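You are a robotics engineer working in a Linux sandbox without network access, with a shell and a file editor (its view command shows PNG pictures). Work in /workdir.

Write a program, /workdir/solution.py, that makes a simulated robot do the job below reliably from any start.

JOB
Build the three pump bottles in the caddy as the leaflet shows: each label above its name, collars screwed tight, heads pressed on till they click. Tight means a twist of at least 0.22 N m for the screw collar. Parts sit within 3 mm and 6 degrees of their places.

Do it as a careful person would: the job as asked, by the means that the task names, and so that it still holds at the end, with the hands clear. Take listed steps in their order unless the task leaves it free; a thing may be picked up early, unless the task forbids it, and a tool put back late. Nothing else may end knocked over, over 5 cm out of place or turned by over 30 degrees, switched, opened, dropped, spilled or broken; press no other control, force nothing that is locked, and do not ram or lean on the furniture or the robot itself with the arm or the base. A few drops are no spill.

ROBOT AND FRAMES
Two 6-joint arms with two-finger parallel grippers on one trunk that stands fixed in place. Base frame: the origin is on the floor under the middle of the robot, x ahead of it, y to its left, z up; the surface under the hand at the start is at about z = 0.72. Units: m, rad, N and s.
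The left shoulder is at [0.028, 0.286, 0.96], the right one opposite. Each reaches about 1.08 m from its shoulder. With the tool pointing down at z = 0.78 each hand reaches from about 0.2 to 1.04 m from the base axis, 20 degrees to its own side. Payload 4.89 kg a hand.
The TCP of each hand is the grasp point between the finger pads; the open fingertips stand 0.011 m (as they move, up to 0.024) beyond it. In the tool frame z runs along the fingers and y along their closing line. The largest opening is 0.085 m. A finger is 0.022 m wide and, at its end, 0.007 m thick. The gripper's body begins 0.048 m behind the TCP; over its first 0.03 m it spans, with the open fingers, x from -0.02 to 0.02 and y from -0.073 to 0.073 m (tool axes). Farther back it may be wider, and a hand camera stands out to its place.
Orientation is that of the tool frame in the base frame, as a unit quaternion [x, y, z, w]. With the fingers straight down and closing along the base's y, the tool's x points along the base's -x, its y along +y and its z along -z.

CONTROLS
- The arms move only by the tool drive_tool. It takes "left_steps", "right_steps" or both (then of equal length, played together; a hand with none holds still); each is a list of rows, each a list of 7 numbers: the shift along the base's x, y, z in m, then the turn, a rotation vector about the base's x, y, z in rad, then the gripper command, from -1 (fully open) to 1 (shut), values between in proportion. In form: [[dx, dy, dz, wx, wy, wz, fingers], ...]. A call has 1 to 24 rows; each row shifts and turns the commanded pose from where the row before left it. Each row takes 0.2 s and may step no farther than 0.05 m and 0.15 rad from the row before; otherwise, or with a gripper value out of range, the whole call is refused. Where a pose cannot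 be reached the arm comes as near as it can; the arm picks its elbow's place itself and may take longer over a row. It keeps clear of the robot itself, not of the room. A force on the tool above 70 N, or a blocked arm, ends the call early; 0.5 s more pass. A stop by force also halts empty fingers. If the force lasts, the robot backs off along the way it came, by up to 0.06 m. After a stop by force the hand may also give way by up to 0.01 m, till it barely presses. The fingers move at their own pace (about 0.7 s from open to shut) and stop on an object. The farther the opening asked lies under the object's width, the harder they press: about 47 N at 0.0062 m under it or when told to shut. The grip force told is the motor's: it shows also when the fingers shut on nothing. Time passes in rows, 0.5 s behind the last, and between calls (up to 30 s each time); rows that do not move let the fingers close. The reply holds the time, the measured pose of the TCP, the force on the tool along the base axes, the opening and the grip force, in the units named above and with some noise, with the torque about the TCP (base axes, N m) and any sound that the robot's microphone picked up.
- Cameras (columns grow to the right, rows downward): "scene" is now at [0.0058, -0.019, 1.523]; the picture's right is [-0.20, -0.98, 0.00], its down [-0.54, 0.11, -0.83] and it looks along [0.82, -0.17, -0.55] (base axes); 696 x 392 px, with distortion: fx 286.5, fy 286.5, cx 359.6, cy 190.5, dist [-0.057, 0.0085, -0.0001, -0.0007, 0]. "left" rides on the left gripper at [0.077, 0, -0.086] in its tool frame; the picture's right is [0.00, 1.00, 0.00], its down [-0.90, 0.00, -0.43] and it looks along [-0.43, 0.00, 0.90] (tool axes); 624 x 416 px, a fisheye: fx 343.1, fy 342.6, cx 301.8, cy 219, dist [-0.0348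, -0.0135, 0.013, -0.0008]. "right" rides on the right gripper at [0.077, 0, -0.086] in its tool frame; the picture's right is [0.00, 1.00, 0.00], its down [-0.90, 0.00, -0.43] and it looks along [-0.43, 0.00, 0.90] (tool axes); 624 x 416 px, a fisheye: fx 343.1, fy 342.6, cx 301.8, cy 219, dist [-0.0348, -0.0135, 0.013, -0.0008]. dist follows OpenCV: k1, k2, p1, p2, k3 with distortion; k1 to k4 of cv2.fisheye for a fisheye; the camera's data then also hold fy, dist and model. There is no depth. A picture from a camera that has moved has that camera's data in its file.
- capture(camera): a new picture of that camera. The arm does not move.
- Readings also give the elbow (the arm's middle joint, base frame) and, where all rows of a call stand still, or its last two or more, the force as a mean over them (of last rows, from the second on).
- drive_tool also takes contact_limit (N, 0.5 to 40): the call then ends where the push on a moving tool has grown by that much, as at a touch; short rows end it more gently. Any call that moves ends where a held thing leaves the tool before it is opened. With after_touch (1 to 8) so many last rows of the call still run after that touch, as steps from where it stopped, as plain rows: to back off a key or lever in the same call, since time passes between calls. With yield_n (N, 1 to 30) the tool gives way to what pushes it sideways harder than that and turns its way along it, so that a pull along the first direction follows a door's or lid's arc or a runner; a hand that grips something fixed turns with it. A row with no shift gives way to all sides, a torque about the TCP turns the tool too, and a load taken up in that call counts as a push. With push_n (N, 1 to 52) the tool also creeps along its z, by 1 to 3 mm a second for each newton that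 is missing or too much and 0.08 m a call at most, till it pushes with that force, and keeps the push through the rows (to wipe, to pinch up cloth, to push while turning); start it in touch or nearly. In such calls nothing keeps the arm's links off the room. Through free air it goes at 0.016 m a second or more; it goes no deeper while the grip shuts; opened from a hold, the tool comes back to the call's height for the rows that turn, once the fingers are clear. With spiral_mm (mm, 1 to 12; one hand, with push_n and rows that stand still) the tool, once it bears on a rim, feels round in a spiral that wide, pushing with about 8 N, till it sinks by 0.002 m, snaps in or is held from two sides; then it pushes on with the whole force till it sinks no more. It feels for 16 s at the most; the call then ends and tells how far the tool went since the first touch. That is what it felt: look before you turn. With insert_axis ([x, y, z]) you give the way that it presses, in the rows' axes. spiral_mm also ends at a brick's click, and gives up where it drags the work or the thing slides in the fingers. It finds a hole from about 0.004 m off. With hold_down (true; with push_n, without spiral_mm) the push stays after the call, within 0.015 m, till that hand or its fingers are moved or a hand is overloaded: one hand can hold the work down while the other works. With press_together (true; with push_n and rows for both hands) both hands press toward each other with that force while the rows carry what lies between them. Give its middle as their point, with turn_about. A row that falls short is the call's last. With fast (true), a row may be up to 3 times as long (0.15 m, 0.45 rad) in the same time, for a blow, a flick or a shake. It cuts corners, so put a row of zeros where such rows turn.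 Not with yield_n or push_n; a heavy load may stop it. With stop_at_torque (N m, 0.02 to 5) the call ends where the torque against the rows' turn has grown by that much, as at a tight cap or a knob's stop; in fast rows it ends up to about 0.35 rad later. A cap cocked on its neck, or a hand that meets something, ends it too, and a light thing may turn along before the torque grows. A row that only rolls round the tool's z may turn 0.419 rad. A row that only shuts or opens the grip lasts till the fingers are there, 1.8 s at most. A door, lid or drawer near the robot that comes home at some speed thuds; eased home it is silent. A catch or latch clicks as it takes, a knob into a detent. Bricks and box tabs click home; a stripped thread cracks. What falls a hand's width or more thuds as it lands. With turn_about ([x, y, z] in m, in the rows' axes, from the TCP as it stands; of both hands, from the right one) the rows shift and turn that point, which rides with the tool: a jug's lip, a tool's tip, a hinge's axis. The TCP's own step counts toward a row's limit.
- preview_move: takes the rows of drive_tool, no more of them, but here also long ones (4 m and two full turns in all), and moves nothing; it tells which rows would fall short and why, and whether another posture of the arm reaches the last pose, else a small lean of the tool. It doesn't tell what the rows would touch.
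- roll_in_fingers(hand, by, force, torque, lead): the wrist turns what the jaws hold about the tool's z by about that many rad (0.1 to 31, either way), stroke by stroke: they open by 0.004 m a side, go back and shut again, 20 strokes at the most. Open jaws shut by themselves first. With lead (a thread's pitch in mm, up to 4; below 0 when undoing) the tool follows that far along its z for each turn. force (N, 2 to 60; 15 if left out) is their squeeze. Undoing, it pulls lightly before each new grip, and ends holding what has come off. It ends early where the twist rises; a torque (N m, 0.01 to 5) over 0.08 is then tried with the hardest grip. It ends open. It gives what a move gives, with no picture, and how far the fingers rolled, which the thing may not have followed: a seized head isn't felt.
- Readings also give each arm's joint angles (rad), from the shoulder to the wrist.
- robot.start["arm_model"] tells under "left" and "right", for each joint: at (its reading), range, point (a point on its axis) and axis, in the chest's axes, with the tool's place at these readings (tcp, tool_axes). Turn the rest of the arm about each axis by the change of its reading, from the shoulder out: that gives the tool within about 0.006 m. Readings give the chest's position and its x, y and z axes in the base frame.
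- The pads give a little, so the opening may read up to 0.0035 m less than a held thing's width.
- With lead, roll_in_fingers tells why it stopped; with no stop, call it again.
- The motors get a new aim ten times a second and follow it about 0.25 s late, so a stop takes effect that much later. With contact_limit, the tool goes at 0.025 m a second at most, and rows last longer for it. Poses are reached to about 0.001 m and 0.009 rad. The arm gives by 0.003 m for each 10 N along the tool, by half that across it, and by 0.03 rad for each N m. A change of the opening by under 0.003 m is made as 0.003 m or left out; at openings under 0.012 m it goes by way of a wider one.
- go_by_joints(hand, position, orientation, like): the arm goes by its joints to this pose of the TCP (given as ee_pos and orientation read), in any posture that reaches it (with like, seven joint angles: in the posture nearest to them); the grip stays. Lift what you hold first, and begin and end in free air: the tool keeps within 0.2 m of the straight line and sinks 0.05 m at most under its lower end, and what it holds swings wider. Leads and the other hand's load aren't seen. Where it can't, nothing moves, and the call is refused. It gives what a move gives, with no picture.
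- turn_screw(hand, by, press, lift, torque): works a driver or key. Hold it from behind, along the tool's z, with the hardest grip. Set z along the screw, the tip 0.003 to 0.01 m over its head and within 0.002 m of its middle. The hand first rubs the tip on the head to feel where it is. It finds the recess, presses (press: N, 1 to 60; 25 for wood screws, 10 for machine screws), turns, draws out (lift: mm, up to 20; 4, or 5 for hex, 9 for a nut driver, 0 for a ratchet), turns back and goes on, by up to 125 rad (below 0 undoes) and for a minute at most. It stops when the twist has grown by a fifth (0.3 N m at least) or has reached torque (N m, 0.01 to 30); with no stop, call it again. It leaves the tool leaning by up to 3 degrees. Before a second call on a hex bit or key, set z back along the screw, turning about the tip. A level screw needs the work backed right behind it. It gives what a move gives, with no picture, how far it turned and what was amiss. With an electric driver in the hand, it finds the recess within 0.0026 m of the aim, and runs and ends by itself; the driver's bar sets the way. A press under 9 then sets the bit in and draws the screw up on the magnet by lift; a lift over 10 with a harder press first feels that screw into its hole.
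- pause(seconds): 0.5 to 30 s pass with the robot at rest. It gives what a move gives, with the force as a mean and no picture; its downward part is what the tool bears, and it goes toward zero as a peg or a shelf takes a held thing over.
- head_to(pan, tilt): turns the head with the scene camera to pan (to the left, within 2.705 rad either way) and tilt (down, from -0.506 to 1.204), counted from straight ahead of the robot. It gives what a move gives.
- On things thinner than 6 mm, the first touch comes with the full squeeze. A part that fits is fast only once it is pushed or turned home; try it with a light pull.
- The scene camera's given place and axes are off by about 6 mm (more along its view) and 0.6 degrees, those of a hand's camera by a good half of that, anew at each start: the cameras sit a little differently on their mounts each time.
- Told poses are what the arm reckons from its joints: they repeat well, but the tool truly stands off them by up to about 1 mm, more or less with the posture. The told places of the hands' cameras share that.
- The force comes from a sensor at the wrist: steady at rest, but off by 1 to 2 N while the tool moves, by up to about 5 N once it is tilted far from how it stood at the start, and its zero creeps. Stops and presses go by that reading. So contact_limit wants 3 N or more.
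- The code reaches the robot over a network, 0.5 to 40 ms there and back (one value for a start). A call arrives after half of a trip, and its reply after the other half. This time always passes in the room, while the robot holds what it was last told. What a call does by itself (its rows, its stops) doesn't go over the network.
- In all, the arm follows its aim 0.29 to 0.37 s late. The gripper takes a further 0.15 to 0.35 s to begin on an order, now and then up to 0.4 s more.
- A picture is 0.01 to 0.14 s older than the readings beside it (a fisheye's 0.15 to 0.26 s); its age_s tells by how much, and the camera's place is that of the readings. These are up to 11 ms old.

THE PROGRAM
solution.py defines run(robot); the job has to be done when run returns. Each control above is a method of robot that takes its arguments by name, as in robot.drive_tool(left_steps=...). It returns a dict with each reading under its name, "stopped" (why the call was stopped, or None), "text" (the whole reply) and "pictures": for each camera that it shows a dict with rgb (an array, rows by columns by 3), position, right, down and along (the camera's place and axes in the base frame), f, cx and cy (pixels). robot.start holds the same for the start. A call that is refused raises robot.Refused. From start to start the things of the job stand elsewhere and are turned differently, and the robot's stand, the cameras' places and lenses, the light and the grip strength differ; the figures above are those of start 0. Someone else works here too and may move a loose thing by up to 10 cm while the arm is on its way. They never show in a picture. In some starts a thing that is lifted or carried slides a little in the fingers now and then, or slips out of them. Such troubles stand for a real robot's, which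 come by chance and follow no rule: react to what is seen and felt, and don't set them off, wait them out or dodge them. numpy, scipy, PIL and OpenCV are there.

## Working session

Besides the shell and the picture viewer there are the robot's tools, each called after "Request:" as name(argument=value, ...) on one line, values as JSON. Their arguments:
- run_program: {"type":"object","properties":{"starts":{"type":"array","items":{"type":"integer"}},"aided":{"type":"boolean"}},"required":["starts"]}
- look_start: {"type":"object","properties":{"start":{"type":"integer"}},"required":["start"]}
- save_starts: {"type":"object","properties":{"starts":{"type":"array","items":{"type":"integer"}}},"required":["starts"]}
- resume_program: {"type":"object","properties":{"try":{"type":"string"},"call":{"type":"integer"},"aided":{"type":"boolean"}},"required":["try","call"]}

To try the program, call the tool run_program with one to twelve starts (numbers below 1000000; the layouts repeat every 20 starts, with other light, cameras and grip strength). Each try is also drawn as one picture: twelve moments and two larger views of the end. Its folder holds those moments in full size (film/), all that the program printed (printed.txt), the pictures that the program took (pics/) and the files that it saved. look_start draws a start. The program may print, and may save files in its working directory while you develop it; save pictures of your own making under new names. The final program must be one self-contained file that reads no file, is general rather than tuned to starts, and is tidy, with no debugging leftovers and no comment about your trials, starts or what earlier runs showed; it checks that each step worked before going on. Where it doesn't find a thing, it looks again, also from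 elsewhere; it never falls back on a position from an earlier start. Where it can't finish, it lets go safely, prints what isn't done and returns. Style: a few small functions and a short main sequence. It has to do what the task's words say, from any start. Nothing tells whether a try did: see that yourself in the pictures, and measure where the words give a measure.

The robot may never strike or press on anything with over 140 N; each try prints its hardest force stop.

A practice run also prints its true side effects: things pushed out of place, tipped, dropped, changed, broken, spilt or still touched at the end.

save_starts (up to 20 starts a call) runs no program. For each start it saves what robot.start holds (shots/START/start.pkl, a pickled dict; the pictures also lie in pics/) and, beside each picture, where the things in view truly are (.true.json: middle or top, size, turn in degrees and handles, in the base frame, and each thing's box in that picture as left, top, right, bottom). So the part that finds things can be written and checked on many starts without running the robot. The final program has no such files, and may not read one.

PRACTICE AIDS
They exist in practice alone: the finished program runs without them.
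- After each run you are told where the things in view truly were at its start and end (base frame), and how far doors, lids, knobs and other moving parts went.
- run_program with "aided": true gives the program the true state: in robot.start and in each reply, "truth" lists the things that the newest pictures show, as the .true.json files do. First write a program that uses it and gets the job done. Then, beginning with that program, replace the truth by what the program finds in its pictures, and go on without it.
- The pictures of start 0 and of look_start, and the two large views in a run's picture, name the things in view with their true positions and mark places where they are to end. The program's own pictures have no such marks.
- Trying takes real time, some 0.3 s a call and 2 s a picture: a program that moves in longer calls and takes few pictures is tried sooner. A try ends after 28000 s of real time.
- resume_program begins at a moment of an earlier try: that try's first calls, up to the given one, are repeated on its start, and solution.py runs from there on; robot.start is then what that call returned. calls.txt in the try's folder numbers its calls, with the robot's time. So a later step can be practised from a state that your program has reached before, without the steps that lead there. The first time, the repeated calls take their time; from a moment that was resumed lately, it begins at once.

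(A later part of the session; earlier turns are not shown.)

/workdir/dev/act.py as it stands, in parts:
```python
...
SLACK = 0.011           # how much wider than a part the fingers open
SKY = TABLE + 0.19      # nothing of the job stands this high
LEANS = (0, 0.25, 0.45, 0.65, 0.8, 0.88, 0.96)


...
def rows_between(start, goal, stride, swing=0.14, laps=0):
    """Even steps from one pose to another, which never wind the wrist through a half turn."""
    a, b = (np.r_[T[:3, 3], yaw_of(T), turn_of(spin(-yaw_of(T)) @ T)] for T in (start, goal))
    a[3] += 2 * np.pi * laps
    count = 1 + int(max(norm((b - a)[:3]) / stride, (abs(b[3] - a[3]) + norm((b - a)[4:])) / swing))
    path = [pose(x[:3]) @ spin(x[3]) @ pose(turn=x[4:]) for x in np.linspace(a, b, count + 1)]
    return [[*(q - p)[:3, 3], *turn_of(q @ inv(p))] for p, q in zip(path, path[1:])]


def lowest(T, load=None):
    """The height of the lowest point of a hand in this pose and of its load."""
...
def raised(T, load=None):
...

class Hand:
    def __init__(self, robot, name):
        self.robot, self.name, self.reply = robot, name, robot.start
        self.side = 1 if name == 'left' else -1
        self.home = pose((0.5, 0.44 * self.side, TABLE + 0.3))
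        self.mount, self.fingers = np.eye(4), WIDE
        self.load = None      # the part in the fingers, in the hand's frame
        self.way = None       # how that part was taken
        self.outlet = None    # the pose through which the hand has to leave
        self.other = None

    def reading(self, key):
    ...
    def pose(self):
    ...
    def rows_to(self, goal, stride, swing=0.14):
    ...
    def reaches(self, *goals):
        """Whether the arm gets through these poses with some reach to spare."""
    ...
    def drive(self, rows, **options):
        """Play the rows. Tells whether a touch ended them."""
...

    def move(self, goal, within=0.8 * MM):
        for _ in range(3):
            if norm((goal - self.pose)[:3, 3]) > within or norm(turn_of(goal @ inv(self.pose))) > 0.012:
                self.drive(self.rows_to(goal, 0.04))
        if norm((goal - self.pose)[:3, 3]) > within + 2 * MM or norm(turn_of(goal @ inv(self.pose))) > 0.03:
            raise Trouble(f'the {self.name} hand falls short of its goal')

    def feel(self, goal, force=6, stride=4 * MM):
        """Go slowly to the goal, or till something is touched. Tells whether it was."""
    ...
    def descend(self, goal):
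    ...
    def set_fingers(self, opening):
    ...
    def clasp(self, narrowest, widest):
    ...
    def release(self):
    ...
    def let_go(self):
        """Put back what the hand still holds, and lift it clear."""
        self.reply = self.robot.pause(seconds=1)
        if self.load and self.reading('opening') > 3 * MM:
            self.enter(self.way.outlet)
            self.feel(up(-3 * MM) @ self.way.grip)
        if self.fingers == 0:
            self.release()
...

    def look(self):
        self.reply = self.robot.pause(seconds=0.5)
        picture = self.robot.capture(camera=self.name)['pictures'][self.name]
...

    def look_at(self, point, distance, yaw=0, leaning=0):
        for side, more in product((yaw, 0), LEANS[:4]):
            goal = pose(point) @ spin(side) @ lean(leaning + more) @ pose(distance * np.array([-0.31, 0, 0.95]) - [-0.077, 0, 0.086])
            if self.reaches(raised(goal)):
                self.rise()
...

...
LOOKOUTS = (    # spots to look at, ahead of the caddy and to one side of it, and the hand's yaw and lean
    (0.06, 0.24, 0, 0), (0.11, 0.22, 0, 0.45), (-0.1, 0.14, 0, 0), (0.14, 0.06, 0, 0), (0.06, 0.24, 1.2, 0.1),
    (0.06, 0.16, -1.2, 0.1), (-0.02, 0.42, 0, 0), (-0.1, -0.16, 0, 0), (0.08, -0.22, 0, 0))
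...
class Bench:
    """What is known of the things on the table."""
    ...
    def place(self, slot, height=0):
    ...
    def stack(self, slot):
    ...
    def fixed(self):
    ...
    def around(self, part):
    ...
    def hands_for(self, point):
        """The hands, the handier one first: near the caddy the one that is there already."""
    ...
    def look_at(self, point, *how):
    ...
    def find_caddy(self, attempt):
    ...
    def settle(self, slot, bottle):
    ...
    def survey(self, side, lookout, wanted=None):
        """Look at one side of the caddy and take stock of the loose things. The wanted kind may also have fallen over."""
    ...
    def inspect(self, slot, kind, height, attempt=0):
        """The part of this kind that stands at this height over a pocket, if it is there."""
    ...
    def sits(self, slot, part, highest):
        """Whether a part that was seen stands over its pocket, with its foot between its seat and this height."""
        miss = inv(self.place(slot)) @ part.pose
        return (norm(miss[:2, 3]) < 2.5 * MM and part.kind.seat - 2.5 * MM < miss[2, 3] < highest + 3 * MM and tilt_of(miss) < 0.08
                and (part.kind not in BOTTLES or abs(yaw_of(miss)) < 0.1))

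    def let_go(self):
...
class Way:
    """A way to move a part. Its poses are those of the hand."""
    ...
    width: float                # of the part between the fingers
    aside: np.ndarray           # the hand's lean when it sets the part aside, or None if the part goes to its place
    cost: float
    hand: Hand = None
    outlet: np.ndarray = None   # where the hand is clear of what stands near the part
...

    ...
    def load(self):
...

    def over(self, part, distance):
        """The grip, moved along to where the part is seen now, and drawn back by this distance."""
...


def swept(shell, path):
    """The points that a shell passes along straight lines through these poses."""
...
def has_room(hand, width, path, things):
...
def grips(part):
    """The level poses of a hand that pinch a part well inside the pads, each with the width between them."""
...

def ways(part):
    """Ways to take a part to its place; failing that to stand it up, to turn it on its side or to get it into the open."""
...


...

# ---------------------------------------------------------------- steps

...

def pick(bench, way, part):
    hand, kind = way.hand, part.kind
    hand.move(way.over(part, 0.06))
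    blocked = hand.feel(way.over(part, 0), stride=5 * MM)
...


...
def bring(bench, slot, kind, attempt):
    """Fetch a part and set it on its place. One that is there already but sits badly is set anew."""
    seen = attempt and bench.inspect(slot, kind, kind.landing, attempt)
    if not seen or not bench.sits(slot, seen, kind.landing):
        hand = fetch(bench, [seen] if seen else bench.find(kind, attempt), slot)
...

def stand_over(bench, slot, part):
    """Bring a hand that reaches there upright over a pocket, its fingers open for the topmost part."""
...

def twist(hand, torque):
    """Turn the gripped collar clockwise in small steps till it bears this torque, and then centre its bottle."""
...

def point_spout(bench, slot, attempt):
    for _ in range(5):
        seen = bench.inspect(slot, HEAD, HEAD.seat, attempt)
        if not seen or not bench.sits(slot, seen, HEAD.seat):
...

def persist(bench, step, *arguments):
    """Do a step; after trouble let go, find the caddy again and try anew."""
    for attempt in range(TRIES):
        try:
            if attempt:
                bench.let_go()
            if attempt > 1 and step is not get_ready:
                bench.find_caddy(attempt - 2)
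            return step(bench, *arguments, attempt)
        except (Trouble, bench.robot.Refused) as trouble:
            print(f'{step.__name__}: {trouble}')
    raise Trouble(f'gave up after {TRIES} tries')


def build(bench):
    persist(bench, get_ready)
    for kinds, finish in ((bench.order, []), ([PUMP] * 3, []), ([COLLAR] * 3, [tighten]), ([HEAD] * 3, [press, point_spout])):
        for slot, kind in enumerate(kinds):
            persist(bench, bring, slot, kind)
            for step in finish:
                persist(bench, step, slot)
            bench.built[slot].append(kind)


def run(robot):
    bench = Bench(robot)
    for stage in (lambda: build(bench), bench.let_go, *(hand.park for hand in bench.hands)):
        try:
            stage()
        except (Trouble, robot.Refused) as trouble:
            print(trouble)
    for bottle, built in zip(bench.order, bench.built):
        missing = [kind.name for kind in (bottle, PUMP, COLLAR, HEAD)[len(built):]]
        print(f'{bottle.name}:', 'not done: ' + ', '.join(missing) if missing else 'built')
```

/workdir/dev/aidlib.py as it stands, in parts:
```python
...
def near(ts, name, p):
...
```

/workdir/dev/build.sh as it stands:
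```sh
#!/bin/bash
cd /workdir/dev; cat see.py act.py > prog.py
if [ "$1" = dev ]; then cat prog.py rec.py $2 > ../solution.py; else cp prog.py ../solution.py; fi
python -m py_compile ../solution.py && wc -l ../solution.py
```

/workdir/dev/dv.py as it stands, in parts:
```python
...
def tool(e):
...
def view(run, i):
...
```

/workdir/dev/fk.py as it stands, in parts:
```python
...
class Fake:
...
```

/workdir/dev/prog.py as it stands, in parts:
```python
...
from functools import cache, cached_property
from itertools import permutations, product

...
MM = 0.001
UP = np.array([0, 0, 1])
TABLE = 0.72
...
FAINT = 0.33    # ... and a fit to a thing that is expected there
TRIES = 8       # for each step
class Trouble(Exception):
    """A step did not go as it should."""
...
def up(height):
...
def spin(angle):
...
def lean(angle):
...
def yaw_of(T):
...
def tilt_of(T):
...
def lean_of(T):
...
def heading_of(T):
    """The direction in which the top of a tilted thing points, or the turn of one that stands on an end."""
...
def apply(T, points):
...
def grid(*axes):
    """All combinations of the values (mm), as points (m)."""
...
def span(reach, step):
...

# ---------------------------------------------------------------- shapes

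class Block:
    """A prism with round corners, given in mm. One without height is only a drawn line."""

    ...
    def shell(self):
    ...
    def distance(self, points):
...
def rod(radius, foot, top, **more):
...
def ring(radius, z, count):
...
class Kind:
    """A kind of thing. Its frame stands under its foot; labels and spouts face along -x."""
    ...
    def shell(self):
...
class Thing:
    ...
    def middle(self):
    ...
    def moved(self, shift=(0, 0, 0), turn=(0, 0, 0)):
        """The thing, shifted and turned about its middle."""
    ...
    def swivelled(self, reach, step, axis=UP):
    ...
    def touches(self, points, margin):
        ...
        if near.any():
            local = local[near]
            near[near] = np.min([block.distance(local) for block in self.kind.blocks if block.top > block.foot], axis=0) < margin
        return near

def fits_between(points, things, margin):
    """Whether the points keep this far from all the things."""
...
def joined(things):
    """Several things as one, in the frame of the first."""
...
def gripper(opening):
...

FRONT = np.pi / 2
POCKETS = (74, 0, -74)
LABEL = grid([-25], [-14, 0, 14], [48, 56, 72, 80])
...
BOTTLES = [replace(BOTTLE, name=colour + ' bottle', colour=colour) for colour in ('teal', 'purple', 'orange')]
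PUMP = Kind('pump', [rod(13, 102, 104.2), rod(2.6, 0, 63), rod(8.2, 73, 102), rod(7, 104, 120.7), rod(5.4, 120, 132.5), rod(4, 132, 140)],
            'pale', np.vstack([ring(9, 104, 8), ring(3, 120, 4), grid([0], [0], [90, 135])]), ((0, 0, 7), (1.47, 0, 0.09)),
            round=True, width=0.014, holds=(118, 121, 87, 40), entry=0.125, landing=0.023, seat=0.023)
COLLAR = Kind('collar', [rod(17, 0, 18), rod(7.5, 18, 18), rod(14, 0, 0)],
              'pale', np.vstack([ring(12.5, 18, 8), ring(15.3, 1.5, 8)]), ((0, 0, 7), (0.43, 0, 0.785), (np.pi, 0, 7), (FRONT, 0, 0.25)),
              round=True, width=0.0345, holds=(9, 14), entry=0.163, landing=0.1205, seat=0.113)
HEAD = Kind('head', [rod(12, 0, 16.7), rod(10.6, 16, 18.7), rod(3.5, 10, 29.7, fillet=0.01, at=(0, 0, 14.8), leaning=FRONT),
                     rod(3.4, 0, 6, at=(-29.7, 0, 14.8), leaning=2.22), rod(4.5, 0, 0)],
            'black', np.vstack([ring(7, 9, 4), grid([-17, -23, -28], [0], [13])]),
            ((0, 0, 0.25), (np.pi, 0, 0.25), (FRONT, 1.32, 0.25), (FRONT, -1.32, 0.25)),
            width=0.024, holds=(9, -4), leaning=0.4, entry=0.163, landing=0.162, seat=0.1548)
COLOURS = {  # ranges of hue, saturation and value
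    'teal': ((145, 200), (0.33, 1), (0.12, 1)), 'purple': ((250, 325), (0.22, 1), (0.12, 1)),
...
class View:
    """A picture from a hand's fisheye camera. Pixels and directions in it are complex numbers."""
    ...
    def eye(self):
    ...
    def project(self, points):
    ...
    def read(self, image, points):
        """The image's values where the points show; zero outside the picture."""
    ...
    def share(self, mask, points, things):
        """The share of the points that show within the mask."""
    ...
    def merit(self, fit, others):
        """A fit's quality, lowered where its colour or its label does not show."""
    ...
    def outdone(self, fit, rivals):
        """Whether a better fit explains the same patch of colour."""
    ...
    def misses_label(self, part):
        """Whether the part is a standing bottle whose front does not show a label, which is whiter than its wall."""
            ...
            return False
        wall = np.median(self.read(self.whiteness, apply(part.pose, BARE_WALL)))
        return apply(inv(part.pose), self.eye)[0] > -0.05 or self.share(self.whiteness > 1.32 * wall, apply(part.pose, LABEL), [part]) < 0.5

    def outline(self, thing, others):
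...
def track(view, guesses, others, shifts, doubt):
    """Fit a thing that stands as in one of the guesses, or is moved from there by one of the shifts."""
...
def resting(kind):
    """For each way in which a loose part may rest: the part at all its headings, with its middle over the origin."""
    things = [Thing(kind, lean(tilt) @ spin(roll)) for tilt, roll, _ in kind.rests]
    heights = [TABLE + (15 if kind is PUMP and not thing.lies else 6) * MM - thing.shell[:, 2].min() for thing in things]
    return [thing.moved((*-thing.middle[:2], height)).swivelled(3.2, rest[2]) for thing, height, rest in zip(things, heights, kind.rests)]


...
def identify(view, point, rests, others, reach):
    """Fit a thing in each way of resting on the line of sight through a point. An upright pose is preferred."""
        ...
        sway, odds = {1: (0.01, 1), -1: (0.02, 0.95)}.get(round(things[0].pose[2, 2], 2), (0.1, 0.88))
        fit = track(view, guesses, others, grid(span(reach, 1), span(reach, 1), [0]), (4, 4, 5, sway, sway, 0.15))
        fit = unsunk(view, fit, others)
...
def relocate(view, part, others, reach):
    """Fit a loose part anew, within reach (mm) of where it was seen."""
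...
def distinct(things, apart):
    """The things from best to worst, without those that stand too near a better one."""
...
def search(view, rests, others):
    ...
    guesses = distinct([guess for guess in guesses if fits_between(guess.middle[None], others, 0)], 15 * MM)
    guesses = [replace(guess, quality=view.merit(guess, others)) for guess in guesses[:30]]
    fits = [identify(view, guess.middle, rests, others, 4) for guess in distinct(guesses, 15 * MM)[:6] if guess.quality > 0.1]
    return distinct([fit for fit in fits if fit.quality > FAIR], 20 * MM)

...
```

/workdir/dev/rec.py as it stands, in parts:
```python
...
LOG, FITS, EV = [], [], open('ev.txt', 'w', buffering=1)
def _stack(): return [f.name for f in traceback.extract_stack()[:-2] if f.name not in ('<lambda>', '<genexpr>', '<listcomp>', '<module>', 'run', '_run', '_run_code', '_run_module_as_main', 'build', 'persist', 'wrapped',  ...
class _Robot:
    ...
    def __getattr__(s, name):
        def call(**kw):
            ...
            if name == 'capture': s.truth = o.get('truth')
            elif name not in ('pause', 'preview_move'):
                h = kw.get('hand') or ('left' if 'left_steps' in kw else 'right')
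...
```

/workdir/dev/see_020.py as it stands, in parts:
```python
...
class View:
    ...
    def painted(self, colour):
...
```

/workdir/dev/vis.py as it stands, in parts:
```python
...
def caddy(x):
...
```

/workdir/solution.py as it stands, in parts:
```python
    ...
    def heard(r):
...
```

```bash
cd /workdir/dev
python - <<'EOF'
s = open('act.py').read()
def rep(a, b, n=1):
    global s
    assert s.count(a) == n, (a, s.count(a))
    s = s.replace(a, b)
i, j = s.index('def twist(hand, torque):'), s.index('def point_spout(')
s = s[:i] + '''def bears(hand, torque):
    """Whether the wrist goes on bearing this torque at rest: a collar creeps on for a while, and the torque sinks."""
    for seconds in (1, 3, 10):
        if hand.reading('moment')[2] < torque:
            return False
        hand.rest(seconds)
    return hand.reading('moment')[2] >= torque


def twist(hand):
    """Grip the collar and turn it clockwise in small steps till it is tight."""
    hand.rest(1)
    tight = hand.reading('moment')[2] + TIGHT
    hand.clasp(COLLAR.width, COLLAR.width)
    for _ in range(100):
        hand.turn(-0.016)
        if bears(hand, tight):
            hand.turn(0.06)    # back to the middle of the bottle's play in its pocket
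            return
    raise Trouble('the collar is still loose')


def tighten(bench, slot, attempt):
    """Run the collar down its thread with a light grip, then twist it tight."""
    hand = stand_over(bench, slot, Thing(COLLAR, bench.place(slot, COLLAR.landing)))
    hand.descend(bench.place(slot, COLLAR.landing + 0.025))
    hand.reply = bench.robot.roll_in_fingers(hand=hand.name, by=22, force=7, torque=0.08, lead=3)
    hand.move(bench.place(slot, COLLAR.seat + 0.026))
    twist(hand)
    hand.release()
    if not bench.sits(slot, bench.inspect(slot, COLLAR, COLLAR.seat, attempt), COLLAR.seat):
        raise Trouble('the collar is not screwed down')


def press(bench, slot, attempt):
    """Press the head with the shut fingertips, ever harder, till it clicks or proves to be home already."""
    hand = stand_over(bench, slot, Thing(HEAD, bench.place(slot, HEAD.landing)))
    home = bench.place(slot, HEAD.seat + 0.0427)    # here the fingertips lie on a head that is home
    hand.set_fingers(0)
    hand.descend(up(0.013) @ home)
    if not hand.feel(up(-5 * MM) @ home, 5, 3 * MM):
        raise Trouble('no head is felt on the pump')
    clicked = any(hand.push(force) for force in (22, 38, 50))
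    if not clicked and hand.pose[2, 3] > home[2, 3] + 1.5 * MM:
        raise Trouble('the head has not clicked')
    hand.move(up(0.02) @ home, 2 * MM)


''' + s[j:]
rep("""SKY = TABLE + 0.19      # nothing of the job stands this high
""", """SKY = TABLE + 0.19      # nothing of the job stands this high
TIGHT = 0.35            # N m; the job asks for at least 0.22
""")
rep("""    def move(self, goal, within=0.8 * MM):""", """    def rest(self, seconds):
        self.reply = self.robot.pause(seconds=seconds)

    def turn(self, angle):
        self.drive(rows_between(np.eye(4), spin(angle), 1, 0.035))

    def push(self, force):
        \"\"\"Push along the fingers with this force. Tells whether a snap was heard.\"\"\"
        self.drive([np.zeros(6)] * 10, push_n=force)
        return 'snap' in self.reply['text']

    def move(self, goal, within=0.8 * MM):""")
rep("self.reply = self.robot.pause(seconds=1)", "self.rest(1)")
rep("self.reply = self.robot.pause(seconds=0.5)", "self.rest(0.5)")
rep('''        """Whether a part that was seen stands over its pocket, with its foot between its seat and this height."""
        miss = inv(self.place(slot)) @ part.pose
        return (norm(miss[:2, 3]) < 2.5 * MM and part.kind.seat - 2.5 * MM < miss[2, 3] < highest + 3 * MM and tilt_of(miss) < 0.08
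                and (part.kind not in BOTTLES or abs(yaw_of(miss)) < 0.1))
''', '''        """Whether a part was seen, and stands over its pocket with its foot between its seat and this height."""
        if not part:
            return False
        miss = inv(self.place(slot)) @ part.pose
        return (norm(miss[:2, 3]) < 2.5 * MM and part.kind.seat - 2.5 * MM < miss[2, 3] < highest + 3 * MM
                and tilt_of(miss) < 0.08 and (part.kind not in BOTTLES or abs(yaw_of(miss)) < 0.1))
''')
rep("if not seen or not bench.sits(", "if not bench.sits(", 3)
rep("    seen = attempt and bench.inspect(slot, kind, kind.landing, attempt)\n", "    seen = bench.inspect(slot, kind, kind.landing, attempt) if attempt else None\n")
i = s.index('def persist(')
s = s[:i] + '''def persist(bench, step, *arguments):
    """Do a step; after trouble let go, find the caddy again and try anew."""
    for attempt in range(TRIES):
        try:
            if attempt:
                bench.let_go()
            if attempt > 1 and step is not get_ready:
                bench.find_caddy(attempt - 2)
            return step(bench, *arguments, attempt)
        except (Trouble, ValueError, bench.robot.Refused) as trouble:
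            print(f'{step.__name__}: {trouble}')
    raise Trouble(f'gave up after {TRIES} tries')


def add(bench, kinds, *finishing):
    """Add one part to each pocket, from left to right."""
    for slot, kind in enumerate(kinds):
        persist(bench, bring, slot, kind)
        for step in finishing:
            persist(bench, step, slot)
        bench.built[slot].append(kind)


def build(bench):
    persist(bench, get_ready)
    add(bench, bench.order)
    add(bench, [PUMP] * 3)
    add(bench, [COLLAR] * 3, tighten)
    add(bench, [HEAD] * 3, press, point_spout)


def report(bench):
    for bottle, built in zip(bench.order, bench.built):
        missing = [kind.name for kind in (bottle, PUMP, COLLAR, HEAD)[len(built):]]
        print(f'{bottle.name}:', 'not done: ' + ', '.join(missing) if missing else 'built')


def run(robot):
    bench = Bench(robot)
    for stage in (lambda: build(bench), bench.let_go, *(hand.park for hand in bench.hands)):
        try:
            stage()
        except (Trouble, robot.Refused) as trouble:
            print(trouble)
    report(bench)
'''
open('act.py', 'w').write(s)
EOF
cat see.py act.py > prog.py; for f in see.py act.py; do awk -v f=$f 'length>120 {print f":"NR": "$0}' $f; done
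```

```text
see.py:136:         heights = np.arange(self.foot + self.fillet + MM, self.top - self.fillet, max(2 * MM, (self.top - self.foot) / 16))
see.py:218:             near[near] = np.min([block.distance(local) for block in self.kind.blocks if block.top > block.foot], axis=0) < margin
see.py:260: BOTTLE = Kind('bottle', [Block(25, 25, 6, 0, 97.3, fillet=5), rod(13.1, 97, 113, fillet=1), rod(12.2, 113, 113), rod(8.8, 113, 113),
see.py:262:               '', ring(24, 95, 4), ((0, 0, 0.2), (FRONT, 0, 0.2)), width=0.05, holds=(74, 40), entry=0.045, landing=0.012, seat=0.012)
see.py:264: PUMP = Kind('pump', [rod(13, 102, 104.2), rod(2.6, 0, 63), rod(8.2, 73, 102), rod(7, 104, 120.7), rod(5.4, 120, 132.5), rod(4, 132, 140)],
see.py:265:             'pale', np.vstack([ring(9, 104, 8), ring(3, 120, 4), grid([0], [0], [90, 135])]), ((0, 0, 7), (1.47, 0, 0.09)),
see.py:268:               'pale', np.vstack([ring(12.5, 18, 8), ring(15.3, 1.5, 8)]), ((0, 0, 7), (0.43, 0, 0.785), (np.pi, 0, 7), (FRONT, 0, 0.25)),
see.py:270: HEAD = Kind('head', [rod(12, 0, 16.7), rod(10.6, 16, 18.7), rod(3.5, 10, 29.7, fillet=0.01, at=(0, 0, 14.8), leaning=FRONT),
see.py:333:         return any(rival.quality > fit.quality and abs(self.project(rival.spots).mean() - self.project(fit.spots).mean()) < 12
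see.py:341:         return apply(inv(part.pose), self.eye)[0] > -0.05 or self.share(self.whiteness > 1.32 * wall, apply(part.pose, LABEL), [part]) < 0.5
see.py:349:         along = self.project(apply(thing.pose, points + 0.1 * MM * directions)) - self.project(apply(thing.pose, points))
see.py:411:     heights = [TABLE + (15 if kind is PUMP and not thing.lies else 6) * MM - thing.shell[:, 2].min() for thing in things]
see.py:412:     return [thing.moved((*-thing.middle[:2], height)).swivelled(3.2, rest[2]) for thing, height, rest in zip(things, heights, kind.rests)]
see.py:427:         guesses = [thing.moved(view.eye + sight * (thing.middle - view.eye)[2] / sight[2] - thing.middle) for thing in things]
see.py:431:         fits.append(replace(fit, quality=view.merit(fit, others) * odds * (1 if fits_between(fit.shell, others, -8 * MM) else 0.5)))
see.py:438:     fit = track(view, guesses, others, grid(span(reach, 1), span(reach, 1), span(reach / 2, 3)), (5, 5, 5, 0.1, 0.1, 0.2))
see.py:456:     painted[int(view.project(apply(view.hand.pose, np.array([-0.011, 0, -0.011]))).imag):] = False    # the fingers' rows
see.py:469:     fits = [identify(view, guess.middle, rests, others, 4) for guess in distinct(guesses, 15 * MM)[:6] if guess.quality > 0.1]
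act.py:58:         outward = apply(spin(np.arctan2(y, x) + self.side * np.arcsin(0.134 / max(np.hypot(x, y), 0.134))), [0, self.side, 0])
act.py:74:         rows = self.rows_to(goals[0], 1, 1.5) + [row for a, b in zip(goals, goals[1:]) for row in rows_between(a, b, 1, 1.5)]
act.py:170:             goal = pose(point) @ spin(side) @ lean(leaning + more) @ pose(distance * np.array([-0.31, 0, 0.95]) - [-0.077, 0, 0.086])
act.py:185:         shifts = grid(span(2, 1), span(2.1, 0.7), np.arange(-6, 30 if kind in BOTTLES else 8)) * -1 @ part.pose[:3, :3].T
act.py:225:         others = [thing for thing in self.loose if thing.kind is not part.kind or norm(thing.middle - part.middle) > 0.02]
act.py:248:         fit = track(view, [joined(self.fixed())], others, grid(span(6, 1), span(6, 1), [0]), (3, 3, 0.5, 0.002, 0.002, 0.03))
act.py:254:             self.settle(slot, track(view, [joined(self.stack(slot))], others, grid(span(3, 1), span(3, 1), [0]), (2, 2, 0.3, 0.002, 0.002, 0.05)))
act.py:262:         """Look at one side of the caddy and take stock of the loose things. The wanted kind may also have fallen over."""
act.py:266:         unseen = [replace(thing, quality=0) for thing in self.loose if thing.kind is RACK or norm((thing.middle - spot)[:2]) > 0.2]
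act.py:276:             fits = [fit for fit in fits if not view.outdone(fit, self.loose)] + [thing for thing in unseen if thing.kind is kind]
act.py:303:         guesses = Thing(kind, self.place(slot, height)).swivelled(3.2 if kind is HEAD else 0 if kind.round else 0.07, 0.06)
act.py:347:     shifts = np.vstack([np.linspace(a[:3, 3], b[:3, 3], 2 + int(norm((b - a)[:3, 3]) / 0.008)) for a, b in zip(path, path[1:])])
act.py:355:             and fits_between(apply(path[0], shell), things, 1 * MM) and fits_between(swept(shell, path), things, 1 * MM))
act.py:362:     for hold, turn, leaning in product(holds if part.lies else holds[:1], span(3.2, np.pi / 12)[1:], np.union1d(LEANS, np.negative(LEANS))):
act.py:373:     """Ways to take a part to its place; failing that to stand it up, to turn it on its side or to get it into the open."""
act.py:383:             yield Way(part, grip, width, None, cost + abs(lean_of(held) - kind.leaning) + (lean_of(held) < -0.1) + 0.5 * askew)
act.py:385:             way = Way(part, grip, width, lean(leaning + swing), cost + 10 + abs(leaning) + 2 * (not square) + (leaning + swing < -0.1))
act.py:388:             if abs(leaning + swing) < 0.97 and (tilt_of(rest.pose) < tilt - 0.3 if swing else part.lies or kind is not PUMP):
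act.py:396:         spot = bench.caddy.pose @ pose((-0.14, hand.side * y, 0)) @ spin(yaw + hand.side * FRONT * rest.lies - heading_of(rest.pose))
act.py:410:         if not (has_room(hand, way.width, path, [part, *things]) and (seated or fits_between(swept(way.load.shell, path), things, -3 * MM))
act.py:414:         ends = [bench.place(slot, part.kind.landing) @ turn @ inv(way.load.pose)] if way.aside is None else free_ends(bench, hand, way, things)
act.py:416:             if has_room(hand, way.width, [way.end, raised(way.end)], things) and hand.reaches(path[2], raised(way.end, way.load), way.end):
act.py:428:     part, flipped = (relocate(view, way.part.moved(turn=angle * way.part.pose[:3, 0]), others, 6) for angle in (0, np.pi))
act.py:431:     return flipped if part.kind in (COLLAR, HEAD) and view.merit(flipped, others) > view.merit(part, others) + 0.05 else part
act.py:462:     """Take one of the parts in a grip that suits its place. One that rests awkwardly is first set aside in a better way."""
act.py:610:         views = [hand.look_at(top, 0.29, yaw * hand.side) for yaw in (1.5, -1.5, 0)] + [hand.look_at(top, 0.22, 0, 0.65)]
```

```bash
cd /workdir/dev; cat > ed1.py <<'EOF'
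s = open('see.py').read()
def rep(a, b, n=1):
    global s
    assert s.count(a) == n, (a, s.count(a))
    s = s.replace(a, b)
rep("""        heights = np.arange(self.foot + self.fillet + MM, self.top - self.fillet, max(2 * MM, (self.top - self.foot) / 16))
""", """        step = max(2 * MM, (self.top - self.foot) / 16)
        heights = np.arange(self.foot + self.fillet + MM, self.top - self.fillet, step)
""")
rep("""            local = local[near]
            near[near] = np.min([block.distance(local) for block in self.kind.blocks if block.top > block.foot], axis=0) < margin
""", """            local, solids = local[near], [block for block in self.kind.blocks if block.top > block.foot]
            near[near] = np.min([block.distance(local) for block in solids], axis=0) < margin
""")
i, j = s.index("FRONT = np.pi / 2\n"), s.index("COLOURS = {")
s = s[:i] + '''QUARTER = np.pi / 2
ANY = 7    # a step that leaves only one heading to try
POCKETS = (74, 0, -74)
LABEL = grid([-25], [-14, 0, 14], [48, 56, 72, 80])
BARE_WALL = grid([-25], [-14, 0, 14], [38, 90])
CAMERA = Block(11, 25, 0, 0, 35, at=(-77, 0, 86), leaning=0.445)
ARM = Kind('parked arm', [rod(110, -20, 400)])
BACKDROP = Kind('room for the leaflet', [Block(40, 235, 0, 0, 300, at=(241, 25, -18), leaning=-0.47)])
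CADDY = Kind(
    'caddy', [Block(42, 116, 0, 0, 45), *(Block(26.2, 26.2, 0, 45, 45, at=(0, y, 0)) for y in POCKETS)],
    colour='pale', spots=grid([-34, 34], span(108, 36), [45]))
RACK = Kind(
    'pump board', [Block(80, 100, 0, 0, 9, at=(-45, 0, 0)), Block(25, 97, 0, 110, 117),
                   *(Block(25, 3.8, 0, 9, 110, at=(0, y, 0)) for y in (-93.2, 93.2)),
                   *(rod(8.7, 117, 117, at=(0, y, 0)) for y in (-62, 0, 62))],
    colour='wood', spots=grid([-19, 19], span(90, 30), [117]))
BOTTLE = Kind(
    'bottle', [Block(25, 25, 6, 0, 97.3, fillet=5), rod(13.1, 97, 113, fillet=1), rod(12.2, 113, 113),
               rod(8.8, 113, 113), Block(20.3, 19.3, 0, 25, 25, at=(0, 0, 64), leaning=QUARTER)],
    spots=ring(24, 95, 4), rests=((0, 0, 0.2), (QUARTER, 0, 0.2)),
    width=0.05, holds=(74, 40), entry=0.045, landing=0.012, seat=0.012)
BOTTLES = [replace(BOTTLE, name=colour + ' bottle', colour=colour) for colour in ('teal', 'purple', 'orange')]
PUMP = Kind(
    'pump', [rod(13, 102, 104.2), rod(2.6, 0, 63), rod(8.2, 73, 102), rod(7, 104, 120.7), rod(5.4, 120, 132.5),
             rod(4, 132, 140)],
    colour='pale', spots=np.vstack([ring(9, 104, 8), ring(3, 120, 4), grid([0], [0], [90, 135])]),
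    rests=((0, 0, ANY), (1.47, 0, 0.09)),
    round=True, width=0.014, holds=(118, 121, 87, 40), entry=0.125, landing=0.023, seat=0.023)
COLLAR = Kind(
    'collar', [rod(17, 0, 18), rod(7.5, 18, 18), rod(14, 0, 0)],
    colour='pale', spots=np.vstack([ring(12.5, 18, 8), ring(15.3, 1.5, 8)]),
    rests=((0, 0, ANY), (0.43, 0, 0.785), (np.pi, 0, ANY), (QUARTER, 0, 0.25)),
    round=True, width=0.0345, holds=(9, 14), entry=0.163, landing=0.1205, seat=0.113)
HEAD = Kind(
    'head', [rod(12, 0, 16.7), rod(10.6, 16, 18.7), rod(3.5, 10, 29.7, fillet=0.01, at=(0, 0, 14.8), leaning=QUARTER),
             rod(3.4, 0, 6, at=(-29.7, 0, 14.8), leaning=2.22), rod(4.5, 0, 0)],
    colour='black', spots=np.vstack([ring(7, 9, 4), grid([-17, -23, -28], [0], [13])]),
    rests=((0, 0, 0.25), (np.pi, 0, 0.25), (QUARTER, 1.32, 0.25), (QUARTER, -1.32, 0.25)),
    width=0.024, holds=(9, -4), leaning=0.4, entry=0.163, landing=0.162, seat=0.1548)
''' + s[j:]
rep("""        return any(rival.quality > fit.quality and abs(self.project(rival.spots).mean() - self.project(fit.spots).mean()) < 12
                   for rival in rivals if rival.kind.colour == fit.kind.colour)
""", """        return any(abs(self.project(rival.spots).mean() - self.project(fit.spots).mean()) < 12
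                   for rival in rivals if rival.kind.colour == fit.kind.colour and rival.quality > fit.quality)
""")
rep("""        wall = np.median(self.read(self.whiteness, apply(part.pose, BARE_WALL)))
        return apply(inv(part.pose), self.eye)[0] > -0.05 or self.share(self.whiteness > 1.32 * wall, apply(part.pose, LABEL), [part]) < 0.5
""", """        white = self.whiteness > 1.32 * np.median(self.read(self.whiteness, apply(part.pose, BARE_WALL)))
        return apply(inv(part.pose), self.eye)[0] > -0.05 or self.share(white, apply(part.pose, LABEL), [part]) < 0.5
""")
rep("""        along = self.project(apply(thing.pose, points + 0.1 * MM * directions)) - self.project(apply(thing.pose, points))
        return points, 1j * along / (np.abs(along) + 1e-9)
""", """        here, further = (self.project(apply(thing.pose, points + step * directions)) for step in (0, 0.1 * MM))
        return points, 1j * (further - here) / (np.abs(further - here) + 1e-9)
""")
rep("""    things = [Thing(kind, lean(tilt) @ spin(roll)) for tilt, roll, _ in kind.rests]
    heights = [TABLE + (15 if kind is PUMP and not thing.lies else 6) * MM - thing.shell[:, 2].min() for thing in things]
    return [thing.moved((*-thing.middle[:2], height)).swivelled(3.2, rest[2]) for thing, height, rest in zip(things, heights, kind.rests)]
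""", """    rests = []
    for tilt, roll, step in kind.rests:
        thing = Thing(kind, lean(tilt) @ spin(roll))
        floor = TABLE + (15 if kind is PUMP and not thing.lies else 6) * MM
        rests.append(thing.moved((*-thing.middle[:2], floor - thing.shell[:, 2].min())).swivelled(3.2, step))
    return rests
""")
rep("""        guesses = [thing.moved(view.eye + sight * (thing.middle - view.eye)[2] / sight[2] - thing.middle) for thing in things]
""", """        middle = things[0].middle
        guesses = [thing.moved(view.eye + sight * (middle - view.eye)[2] / sight[2] - middle) for thing in things]
""")
rep("""        fits.append(replace(fit, quality=view.merit(fit, others) * odds * (1 if fits_between(fit.shell, others, -8 * MM) else 0.5)))
""", """        odds *= 1 if fits_between(fit.shell, others, -8 * MM) else 0.5
        fits.append(replace(fit, quality=view.merit(fit, others) * odds))
""")
rep("""    fit = track(view, guesses, others, grid(span(reach, 1), span(reach, 1), span(reach / 2, 3)), (5, 5, 5, 0.1, 0.1, 0.2))
""", """    fit = track(view, guesses, others, shifts_within(reach, reach / 2, 3), (5, 5, 5, 0.1, 0.1, 0.2))
""")
rep("grid(span(reach, 1), span(reach, 1), [0])", "shifts_within(reach)")
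rep("""

# ---------------------------------------------------------------- shapes
""", """

def shifts_within(reach, rise=0, rise_step=1):
    return grid(span(reach, 1), span(reach, 1), span(rise, rise_step))


# ---------------------------------------------------------------- shapes
""")
rep("""    painted[int(view.project(apply(view.hand.pose, np.array([-0.011, 0, -0.011]))).imag):] = False    # the fingers' rows
""", """    fingertips = view.project(apply(view.hand.pose, np.array([-0.011, 0, -0.011])))
    painted[int(fingertips.imag):] = False
""")
rep("""    guesses = [replace(guess, quality=view.merit(guess, others)) for guess in guesses[:30]]
    fits = [identify(view, guess.middle, rests, others, 4) for guess in distinct(guesses, 15 * MM)[:6] if guess.quality > 0.1]
""", """    guesses = distinct([replace(guess, quality=view.merit(guess, others)) for guess in guesses[:30]], 15 * MM)
    fits = [identify(view, guess.middle, rests, others, 4) for guess in guesses[:6] if guess.quality > 0.1]
""")
open('see.py', 'w').write(s)

s = open('act.py').read()
s = s.replace('FRONT', 'QUARTER')
rep("""        outward = apply(spin(np.arctan2(y, x) + self.side * np.arcsin(0.134 / max(np.hypot(x, y), 0.134))), [0, self.side, 0])
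""", """        bearing = np.arctan2(y, x) + self.side * np.arcsin(0.134 / max(np.hypot(x, y), 0.134))
        outward = apply(spin(bearing), [0, self.side, 0])
""")
rep("""        rows = self.rows_to(goals[0], 1, 1.5) + [row for a, b in zip(goals, goals[1:]) for row in rows_between(a, b, 1, 1.5)]
""", """        rows = self.rows_to(goals[0], 1, 1.5) + [row for a, b in pairwise(goals) for row in rows_between(a, b, 1, 1.5)]
""")
rep("for p, q in zip(path, path[1:])]", "for p, q in pairwise(path)]")
rep("""        for side, more in product((yaw, 0), LEANS[:4]):
            goal = pose(point) @ spin(side) @ lean(leaning + more) @ pose(distance * np.array([-0.31, 0, 0.95]) - [-0.077, 0, 0.086])
""", """        \"\"\"A view of a point from this distance, from the side asked for if the arm reaches there.\"\"\"
        back = pose(distance * np.array([-0.31, 0, 0.95]) - CAMERA.frame[:3, 3])
        for side, more in product((yaw, 0), LEANS[:4]):
            goal = pose(point) @ spin(side) @ lean(leaning + more) @ back
""")
rep("""        shifts = grid(span(2, 1), span(2.1, 0.7), np.arange(-6, 30 if kind in BOTTLES else 8)) * -1 @ part.pose[:3, :3].T
        fit = track(view, guesses, others, shifts, (1, 1, 9 if kind in BOTTLES else 2, 0.01, 0.02, 0.3))
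""", """        slide, doubt = (30, 9) if kind in BOTTLES else (8, 2)
        shifts = -grid(span(2, 1), span(2.1, 0.7), np.arange(-6, slide)) @ part.pose[:3, :3].T
        fit = track(view, guesses, others, shifts, (1, 1, doubt, 0.01, 0.02, 0.3))
""")
rep("""        others = [thing for thing in self.loose if thing.kind is not part.kind or norm(thing.middle - part.middle) > 0.02]
        return [self.backdrop, *self.fixed(), *others]
""", """        \"\"\"All known things but this part.\"\"\"
        same = [thing for thing in self.loose if thing.kind is part.kind and norm(thing.middle - part.middle) < 0.02]
        return [self.backdrop, *self.fixed(), *(thing for thing in self.loose if thing not in same)]
""")
rep("grid(span(6, 1), span(6, 1), [0])", "shifts_within(6)")
rep("""            self.settle(slot, track(view, [joined(self.stack(slot))], others, grid(span(3, 1), span(3, 1), [0]), (2, 2, 0.3, 0.002, 0.002, 0.05)))
""", """            bottle = track(view, [joined(self.stack(slot))], others, shifts_within(3), (2, 2, 0.3, 0.002, 0.002, 0.05))
            self.settle(slot, bottle)
""")
rep('"""Look at one side of the caddy and take stock of the loose things. The wanted kind may also have fallen over."""',
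    '"""Take stock of the loose things on one side of the caddy. The wanted kind may also have fallen over."""')
rep("""        unseen = [replace(thing, quality=0) for thing in self.loose if thing.kind is RACK or norm((thing.middle - spot)[:2]) > 0.2]
""", """        unseen = [thing for thing in self.loose if thing.kind is RACK or norm((thing.middle - spot)[:2]) > 0.2]
""")
rep("""            fits = [fit for fit in fits if not view.outdone(fit, self.loose)] + [thing for thing in unseen if thing.kind is kind]
""", """            fits = [fit for fit in fits if not view.outdone(fit, self.loose)]
            fits += [replace(thing, quality=0) for thing in unseen if thing.kind is kind]
""")
rep("""        guesses = Thing(kind, self.place(slot, height)).swivelled(3.2 if kind is HEAD else 0 if kind.round else 0.07, 0.06)
        fit = track(view, guesses, self.fixed(), grid(span(2, 1), span(2, 1), span(8, 1)), (1, 1, 5, 0.02, 0.02, 0.3))
        if fit.quality > FAINT:
            return fit.moved(turn=QUARTER * UP * view.misses_label(fit))
""", """        swivel = 3.2 if kind is HEAD else 0 if kind.round else 0.07
        guesses = Thing(kind, self.place(slot, height)).swivelled(swivel, 0.06)
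        fit = track(view, guesses, self.fixed(), shifts_within(2, 8), (1, 1, 5, 0.02, 0.02, 0.3))
        if fit.quality > FAINT:
            return fit.moved(turn=QUARTER * UP) if view.misses_label(fit) else fit
""")
rep("""    shifts = np.vstack([np.linspace(a[:3, 3], b[:3, 3], 2 + int(norm((b - a)[:3, 3]) / 0.008)) for a, b in zip(path, path[1:])])
""", """    stops = [T[:3, 3] for T in path]
    shifts = np.vstack([np.linspace(a, b, 2 + int(norm(b - a) / 0.008)) for a, b in pairwise(stops)])
""")
rep("""            and fits_between(apply(path[0], shell), things, 1 * MM) and fits_between(swept(shell, path), things, 1 * MM))
""", """            and fits_between(apply(path[0], shell), things, 1 * MM)
            and fits_between(swept(shell, path), things, 1 * MM))
""")
rep("""    for hold, turn, leaning in product(holds if part.lies else holds[:1], span(3.2, np.pi / 12)[1:], np.union1d(LEANS, np.negative(LEANS))):
""", """    turns, leans = span(3.2, np.pi / 12)[1:], np.union1d(LEANS, np.negative(LEANS))
    for hold, turn, leaning in product(holds if part.lies else holds[:1], turns, leans):
""")
i, j = s.index("def ways(part):"), s.index("# ---------------------------------------------------------------- steps")
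s = s[:i] + '''def ways_aside(part, grip, width, square):
    """Ways to stand a gripped part up, to turn it on its side or just to get it into the open."""
    kind, tilt, leaning = part.kind, tilt_of(part.pose), lean_of(grip)
    righting = (tilt if tilt < 2.2 else QUARTER) * -np.sign(leaning)
    for swing in (0, righting) if square and kind is not PUMP else (0,):
        way = Way(part, grip, width, lean(leaning + swing))
        rest = Thing(kind, way.aside @ way.load.pose)
        fall = rest.middle[2] - lowest(way.aside, way.load)
        way.cost = 10 + abs(leaning) + 2 * (not square) + (leaning + swing < -0.1)
        way.cost += 10 * tilt_of(rest.pose) + 200 * fall
        helps = tilt_of(rest.pose) < tilt - 0.3 if swing else part.lies or kind is not PUMP
        if helps and abs(leaning + swing) < 0.97:
            yield way


def ways(part):
    """Ways to take a part straight to its place, and dearer ones to set it aside first."""
    kind = part.kind
    for grip, width in grips(part):
        held = inv(part.pose) @ grip
        if kind not in (COLLAR, HEAD) and (abs(held[2, 1]) > 0.35 or width > kind.width + 3 * MM):
            continue    # the fingers would swing it round
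        square = abs(width / kind.width - 1) < 0.15 and abs(held[2, 1]) < 0.13
        askew = 0 if kind.round else abs(yaw_of(held))
        if square and tilt_of(held) < 0.85 and askew < 0.55 and (kind is PUMP or not part.lies):
            yield Way(part, grip, width, cost=abs(lean_of(held) - kind.leaning) + (lean_of(held) < -0.1) + 0.5 * askew)
        yield from ways_aside(part, grip, width, square)


def ends(bench, way, slot, things):
    """Poses of the hand that set its part down: at its place, or else on free table in front of the caddy."""
    kind, side = way.part.kind, way.hand.side
    if way.aside is None:
        yield bench.place(slot, kind.landing) @ spin(-yaw_of(inv(way.load.pose)) * kind.round) @ inv(way.load.pose)
        return
    rest = Thing(kind, way.aside @ way.load.pose)
    sideways = side * QUARTER * rest.lies - heading_of(rest.pose)
    for y, yaw in product((0.08, 0.2, -0.05), (0, 0.8, -0.8, 1.6, -1.6)):
        spot = bench.caddy.pose @ pose((-0.14, side * y, 0)) @ spin(yaw + sideways)
        end = spot @ pose((*-rest.middle[:2], -lowest(way.aside, way.load))) @ way.aside
        if fits_between(apply(end, way.load.shell), things, 0.025):
            yield end


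def plan(bench, part, slot):
    """The plainest way to move a part for which a hand has room and reach."""
    def cost(option):
        rank, way = option
        return 3 * rank + way.cost + 0.25 * abs(yaw_of(way.grip))

    things, seated = bench.around(part), part.middle[2] > TABLE + 0.058
    for rank, way in sorted(product((0, 1), ways(part)), key=cost):
        hand = way.hand = bench.hands_for(part.middle)[rank]
        backward = up(0.09 / max(abs(np.sin(lean_of(way.grip))), 0.53))
        way.outlet = up(0.17) @ way.grip if seated else way.grip @ backward
        path = [way.grip, way.outlet, raised(way.outlet, way.load)]
        if not (has_room(hand, way.width, path, [part, *things])
                and (seated or fits_between(swept(way.load.shell, path), things, -3 * MM))
                and hand.reaches(path[2], *path)):
            continue
        for way.end in ends(bench, way, slot, things):
            if (has_room(hand, way.width, [way.end, raised(way.end)], things)
                    and hand.reaches(path[2], raised(way.end, way.load), way.end)):
                return way


''' + s[j:]
rep("""    aside: np.ndarray           # the hand's lean when it sets the part aside, or None if the part goes to its place
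    cost: float
""", """    aside: np.ndarray = None    # the hand's lean when it sets the part aside; None if the part goes to its place
    cost: float = 0.0
""")
rep("""    part, flipped = (relocate(view, way.part.moved(turn=angle * way.part.pose[:3, 0]), others, 6) for angle in (0, np.pi))
    if part.quality < FAINT:
        raise Trouble(f'the {part.kind.name} is not where it was')
    return flipped if part.kind in (COLLAR, HEAD) and view.merit(flipped, others) > view.merit(part, others) + 0.05 else part
""", """    part = relocate(view, way.part, others, 6)
    if part.quality < FAINT:
        raise Trouble(f'the {part.kind.name} is not where it was')
    if part.kind in (COLLAR, HEAD):
        flipped = relocate(view, way.part.moved(turn=np.pi * way.part.pose[:3, 0]), others, 6)
        if view.merit(flipped, others) > view.merit(part, others) + 0.05:
            return flipped
    return part
""")
rep('''def pick(bench, way, part):
''', '''def pick(bench, way, part):
    """Bring the fingers down round the part and close them on it."""
''')
rep('"""Take one of the parts in a grip that suits its place. One that rests awkwardly is first set aside in a better way."""',
    '"""Take one of the parts in a grip that suits its place. One that rests awkwardly is first set aside better."""')
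rep("""        views = [hand.look_at(top, 0.29, yaw * hand.side) for yaw in (1.5, -1.5, 0)] + [hand.look_at(top, 0.22, 0, 0.65)]
""", """        views = [hand.look_at(top, 0.29, yaw * hand.side) for yaw in (1.5, -1.5, 0)]
        views.append(hand.look_at(top, 0.22, 0, 0.65))
""")
rep('''def point_spout(bench, slot, attempt):
''', '''def point_spout(bench, slot, attempt):
    """Check that the head is home, and turn it on its stem till its spout points to the front."""
''')
rep('''class Hand:
''', '''class Hand:
    """One arm with its gripper and its camera."""

''')
open('act.py', 'w').write(s)
s = open('see.py').read()
rep("from itertools import permutations, product", "from itertools import pairwise, permutations, product")
open('see.py', 'w').write(s)
EOF
python ed1.py && ./build.sh && awk 'length>120 {print NR": "length}' prog.py; grep -n FRONT *.py | grep -v "prog_\|see_\|act_\|ed1" | cut -c1-80
cat > t13.py <<'EOF'
import sys, importlib.util, pickle, time
from fk import *
import prog, prog_025
def mods(run, i):
    for M in (prog_025, prog):
        e = log(run)[i]; S = fits(run)[1]; st = [s for s in S if s['call'] <= e['call']][-1]
        K = {k.name: k for k in (M.CADDY, M.RACK, M.PUMP, M.COLLAR, M.HEAD, *M.BOTTLES)}
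        b = M.Bench(Fake()); b.caddy = M.Thing(M.CADDY, st['caddy']); b.backdrop = M.Thing(M.BACKDROP, st['caddy']); b.play = list(st['play']); b.built = [[K[k] for k in ks] for ks in st['built']]
        v = M.View(pic(e), M.Thing(M.gripper(e['last'][e['hand'] + '_opening']), tool(e)), e['mount'])
        b.look_at = lambda *a: v
        M.Hand.reaches = lambda self, *g: all(abs(yaw_of(x)) < 2.7 and x[0, 3] < .84 for x in g)
        yield M, K, b, v, st
def key(t): return t and (t.kind.name, t.pose.round(6).tolist(), round(float(t.quality), 6))
bad = n = 0
for run in sys.argv[1:]:
    L = log(run)
    pick = [i for i, e in enumerate(L) if 'find/survey' in e['tag']]; pick = pick[::max(1, len(pick) // 5)] + [i for i, e in enumerate(L) if 'inspect' in e['tag']][::4]
    for i in pick:
        out = []
        for M, K, b, v, st in mods(run, i):
            if st['step'] != 'bring': continue
            slot, kind = st['args'][0], K[st['args'][1]]
            if 'inspect' in L[i]['tag']: out.append([key(b.inspect(slot, kind, kind.landing)), b.caddy.pose.round(6).tolist()]); continue
            b.survey(-1 if kind.name in ('pump', 'head') else 1, M.LOOKOUTS[0], kind); r = [key(t) for t in b.loose]
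            for t in [t for t in b.loose if t.kind is kind]:
                r.append(key(M.relocate(v, t, b.around(t), 6)))
                for u in (t, t.moved((-.1, 0, 0), (1.57, 0, 0))):
                    if u is not t: u = u.moved((0, 0, TABLE - u.shell[:, 2].min()))
                    w = M.plan(b, u, slot); r.append(w and (w.hand.name, w.grip.round(6).tolist(), w.end.round(6).tolist(), w.outlet.round(6).tolist()))
            out.append(r)
        if out:
            n += 1
            if out[0] != out[1]: bad += 1; print('DIFF', run, i, [(a, b) for a, b in zip(*out) if a != b][:1])
print(n, 'compared', bad, 'differ')
EOF
export OMP_NUM_THREADS=1 OPENBLAS_NUM_THREADS=1; (timeout 550 python t13.py 025_start107 > d1.txt 2>&1 & timeout 550 python t13.py 024_start32 > d2.txt 2>&1; wait); cut -c1-900 d1.txt d2.txt
```

```text
1229 ../solution.py
t11.py:19:            u = Thing(t.kind, t.pose @ spin(k * FRONT))
t_dim.py:3:def B_bottle(p): return Kind('b', [Block(p['h'], p['h'], p['c'], 0, p
8 compared 0 differ
Traceback (most recent call last):
  File "/workdir/dev/t13.py", line 29, in <module>
    w = M.plan(b, u, slot); r.append(w and (w.hand.name, w.grip.round(6).tolist(), w.end.round(6).tolist(), w.outlet.round(6).tolist()))
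  File "/workdir/dev/prog_025.py", line 901, in plan
    hand = way.hand = bench.hands_for(part.middle)[rank]
                      ~~~~~~~~~~~~~~~^^^^^^^^^^^^^
  File "/workdir/dev/prog_025.py", line 727, in hands_for
    return sorted(self.hands, key=lambda hand: norm(hand.pose[:2, 3] - point[:2]))
  File "/workdir/dev/prog_025.py", line 727, in <lambda>
    return sorted(self.hands, key=lambda hand: norm(hand.pose[:2, 3] - point[:2]))
                                                    ^^^^^^^^^
  File "/workdir/dev/prog_025.py", line 559, in pose
    return pose(self.reading('ee_pos'), Rotation.from_quat(self.reading('orientation')).as_rotvec()) @ DOWN
                ~~~~~~~~~~~~^^^^^^^^^^
  File "/workdir/dev/prog_025.py", line 555, in reading
    return self.reply[f'{self.name}_{key}']
           ~~~~~~~~~~^^^^^^^^^^^^^^^^^^^^^^
KeyError: 'left_ee_pos'
```

```bash
cd /workdir/dev; sed -i 's/^        yield M, K, b, v, st/        M.Hand.pose = property(lambda self: self.home)\n        yield M, K, b, v, st/' t13.py
export OMP_NUM_THREADS=1 OPENBLAS_NUM_THREADS=1; (timeout 550 python t13.py 024_start30 > d1.txt 2>&1 & timeout 550 python t13.py 024_start32 > d2.txt 2>&1; wait); cut -c1-700 d1.txt d2.txt
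python - <<'EOF'
s = open('rec.py').read()
s = s.replace("'build', 'persist',", "'build', 'add', 'persist',")
s = s.replace("            elif name not in ('pause', 'preview_move'):", "            elif name == 'pause' and {'bears', 'twist'} & set(_stack()): print(s.n, s.t, 'REST', kw['seconds'], o['left_moment'][2], o['right_moment'][2], 'heard' in o['text'] and o['text'], file=EV)\n            elif name not in ('pause', 'preview_move'):")
open('rec.py', 'w').write(s)
EOF
./build.sh dev; cp prog.py prog_029.py
```

```text
9 compared 0 differ
12 compared 0 differ
1288 ../solution.py
```

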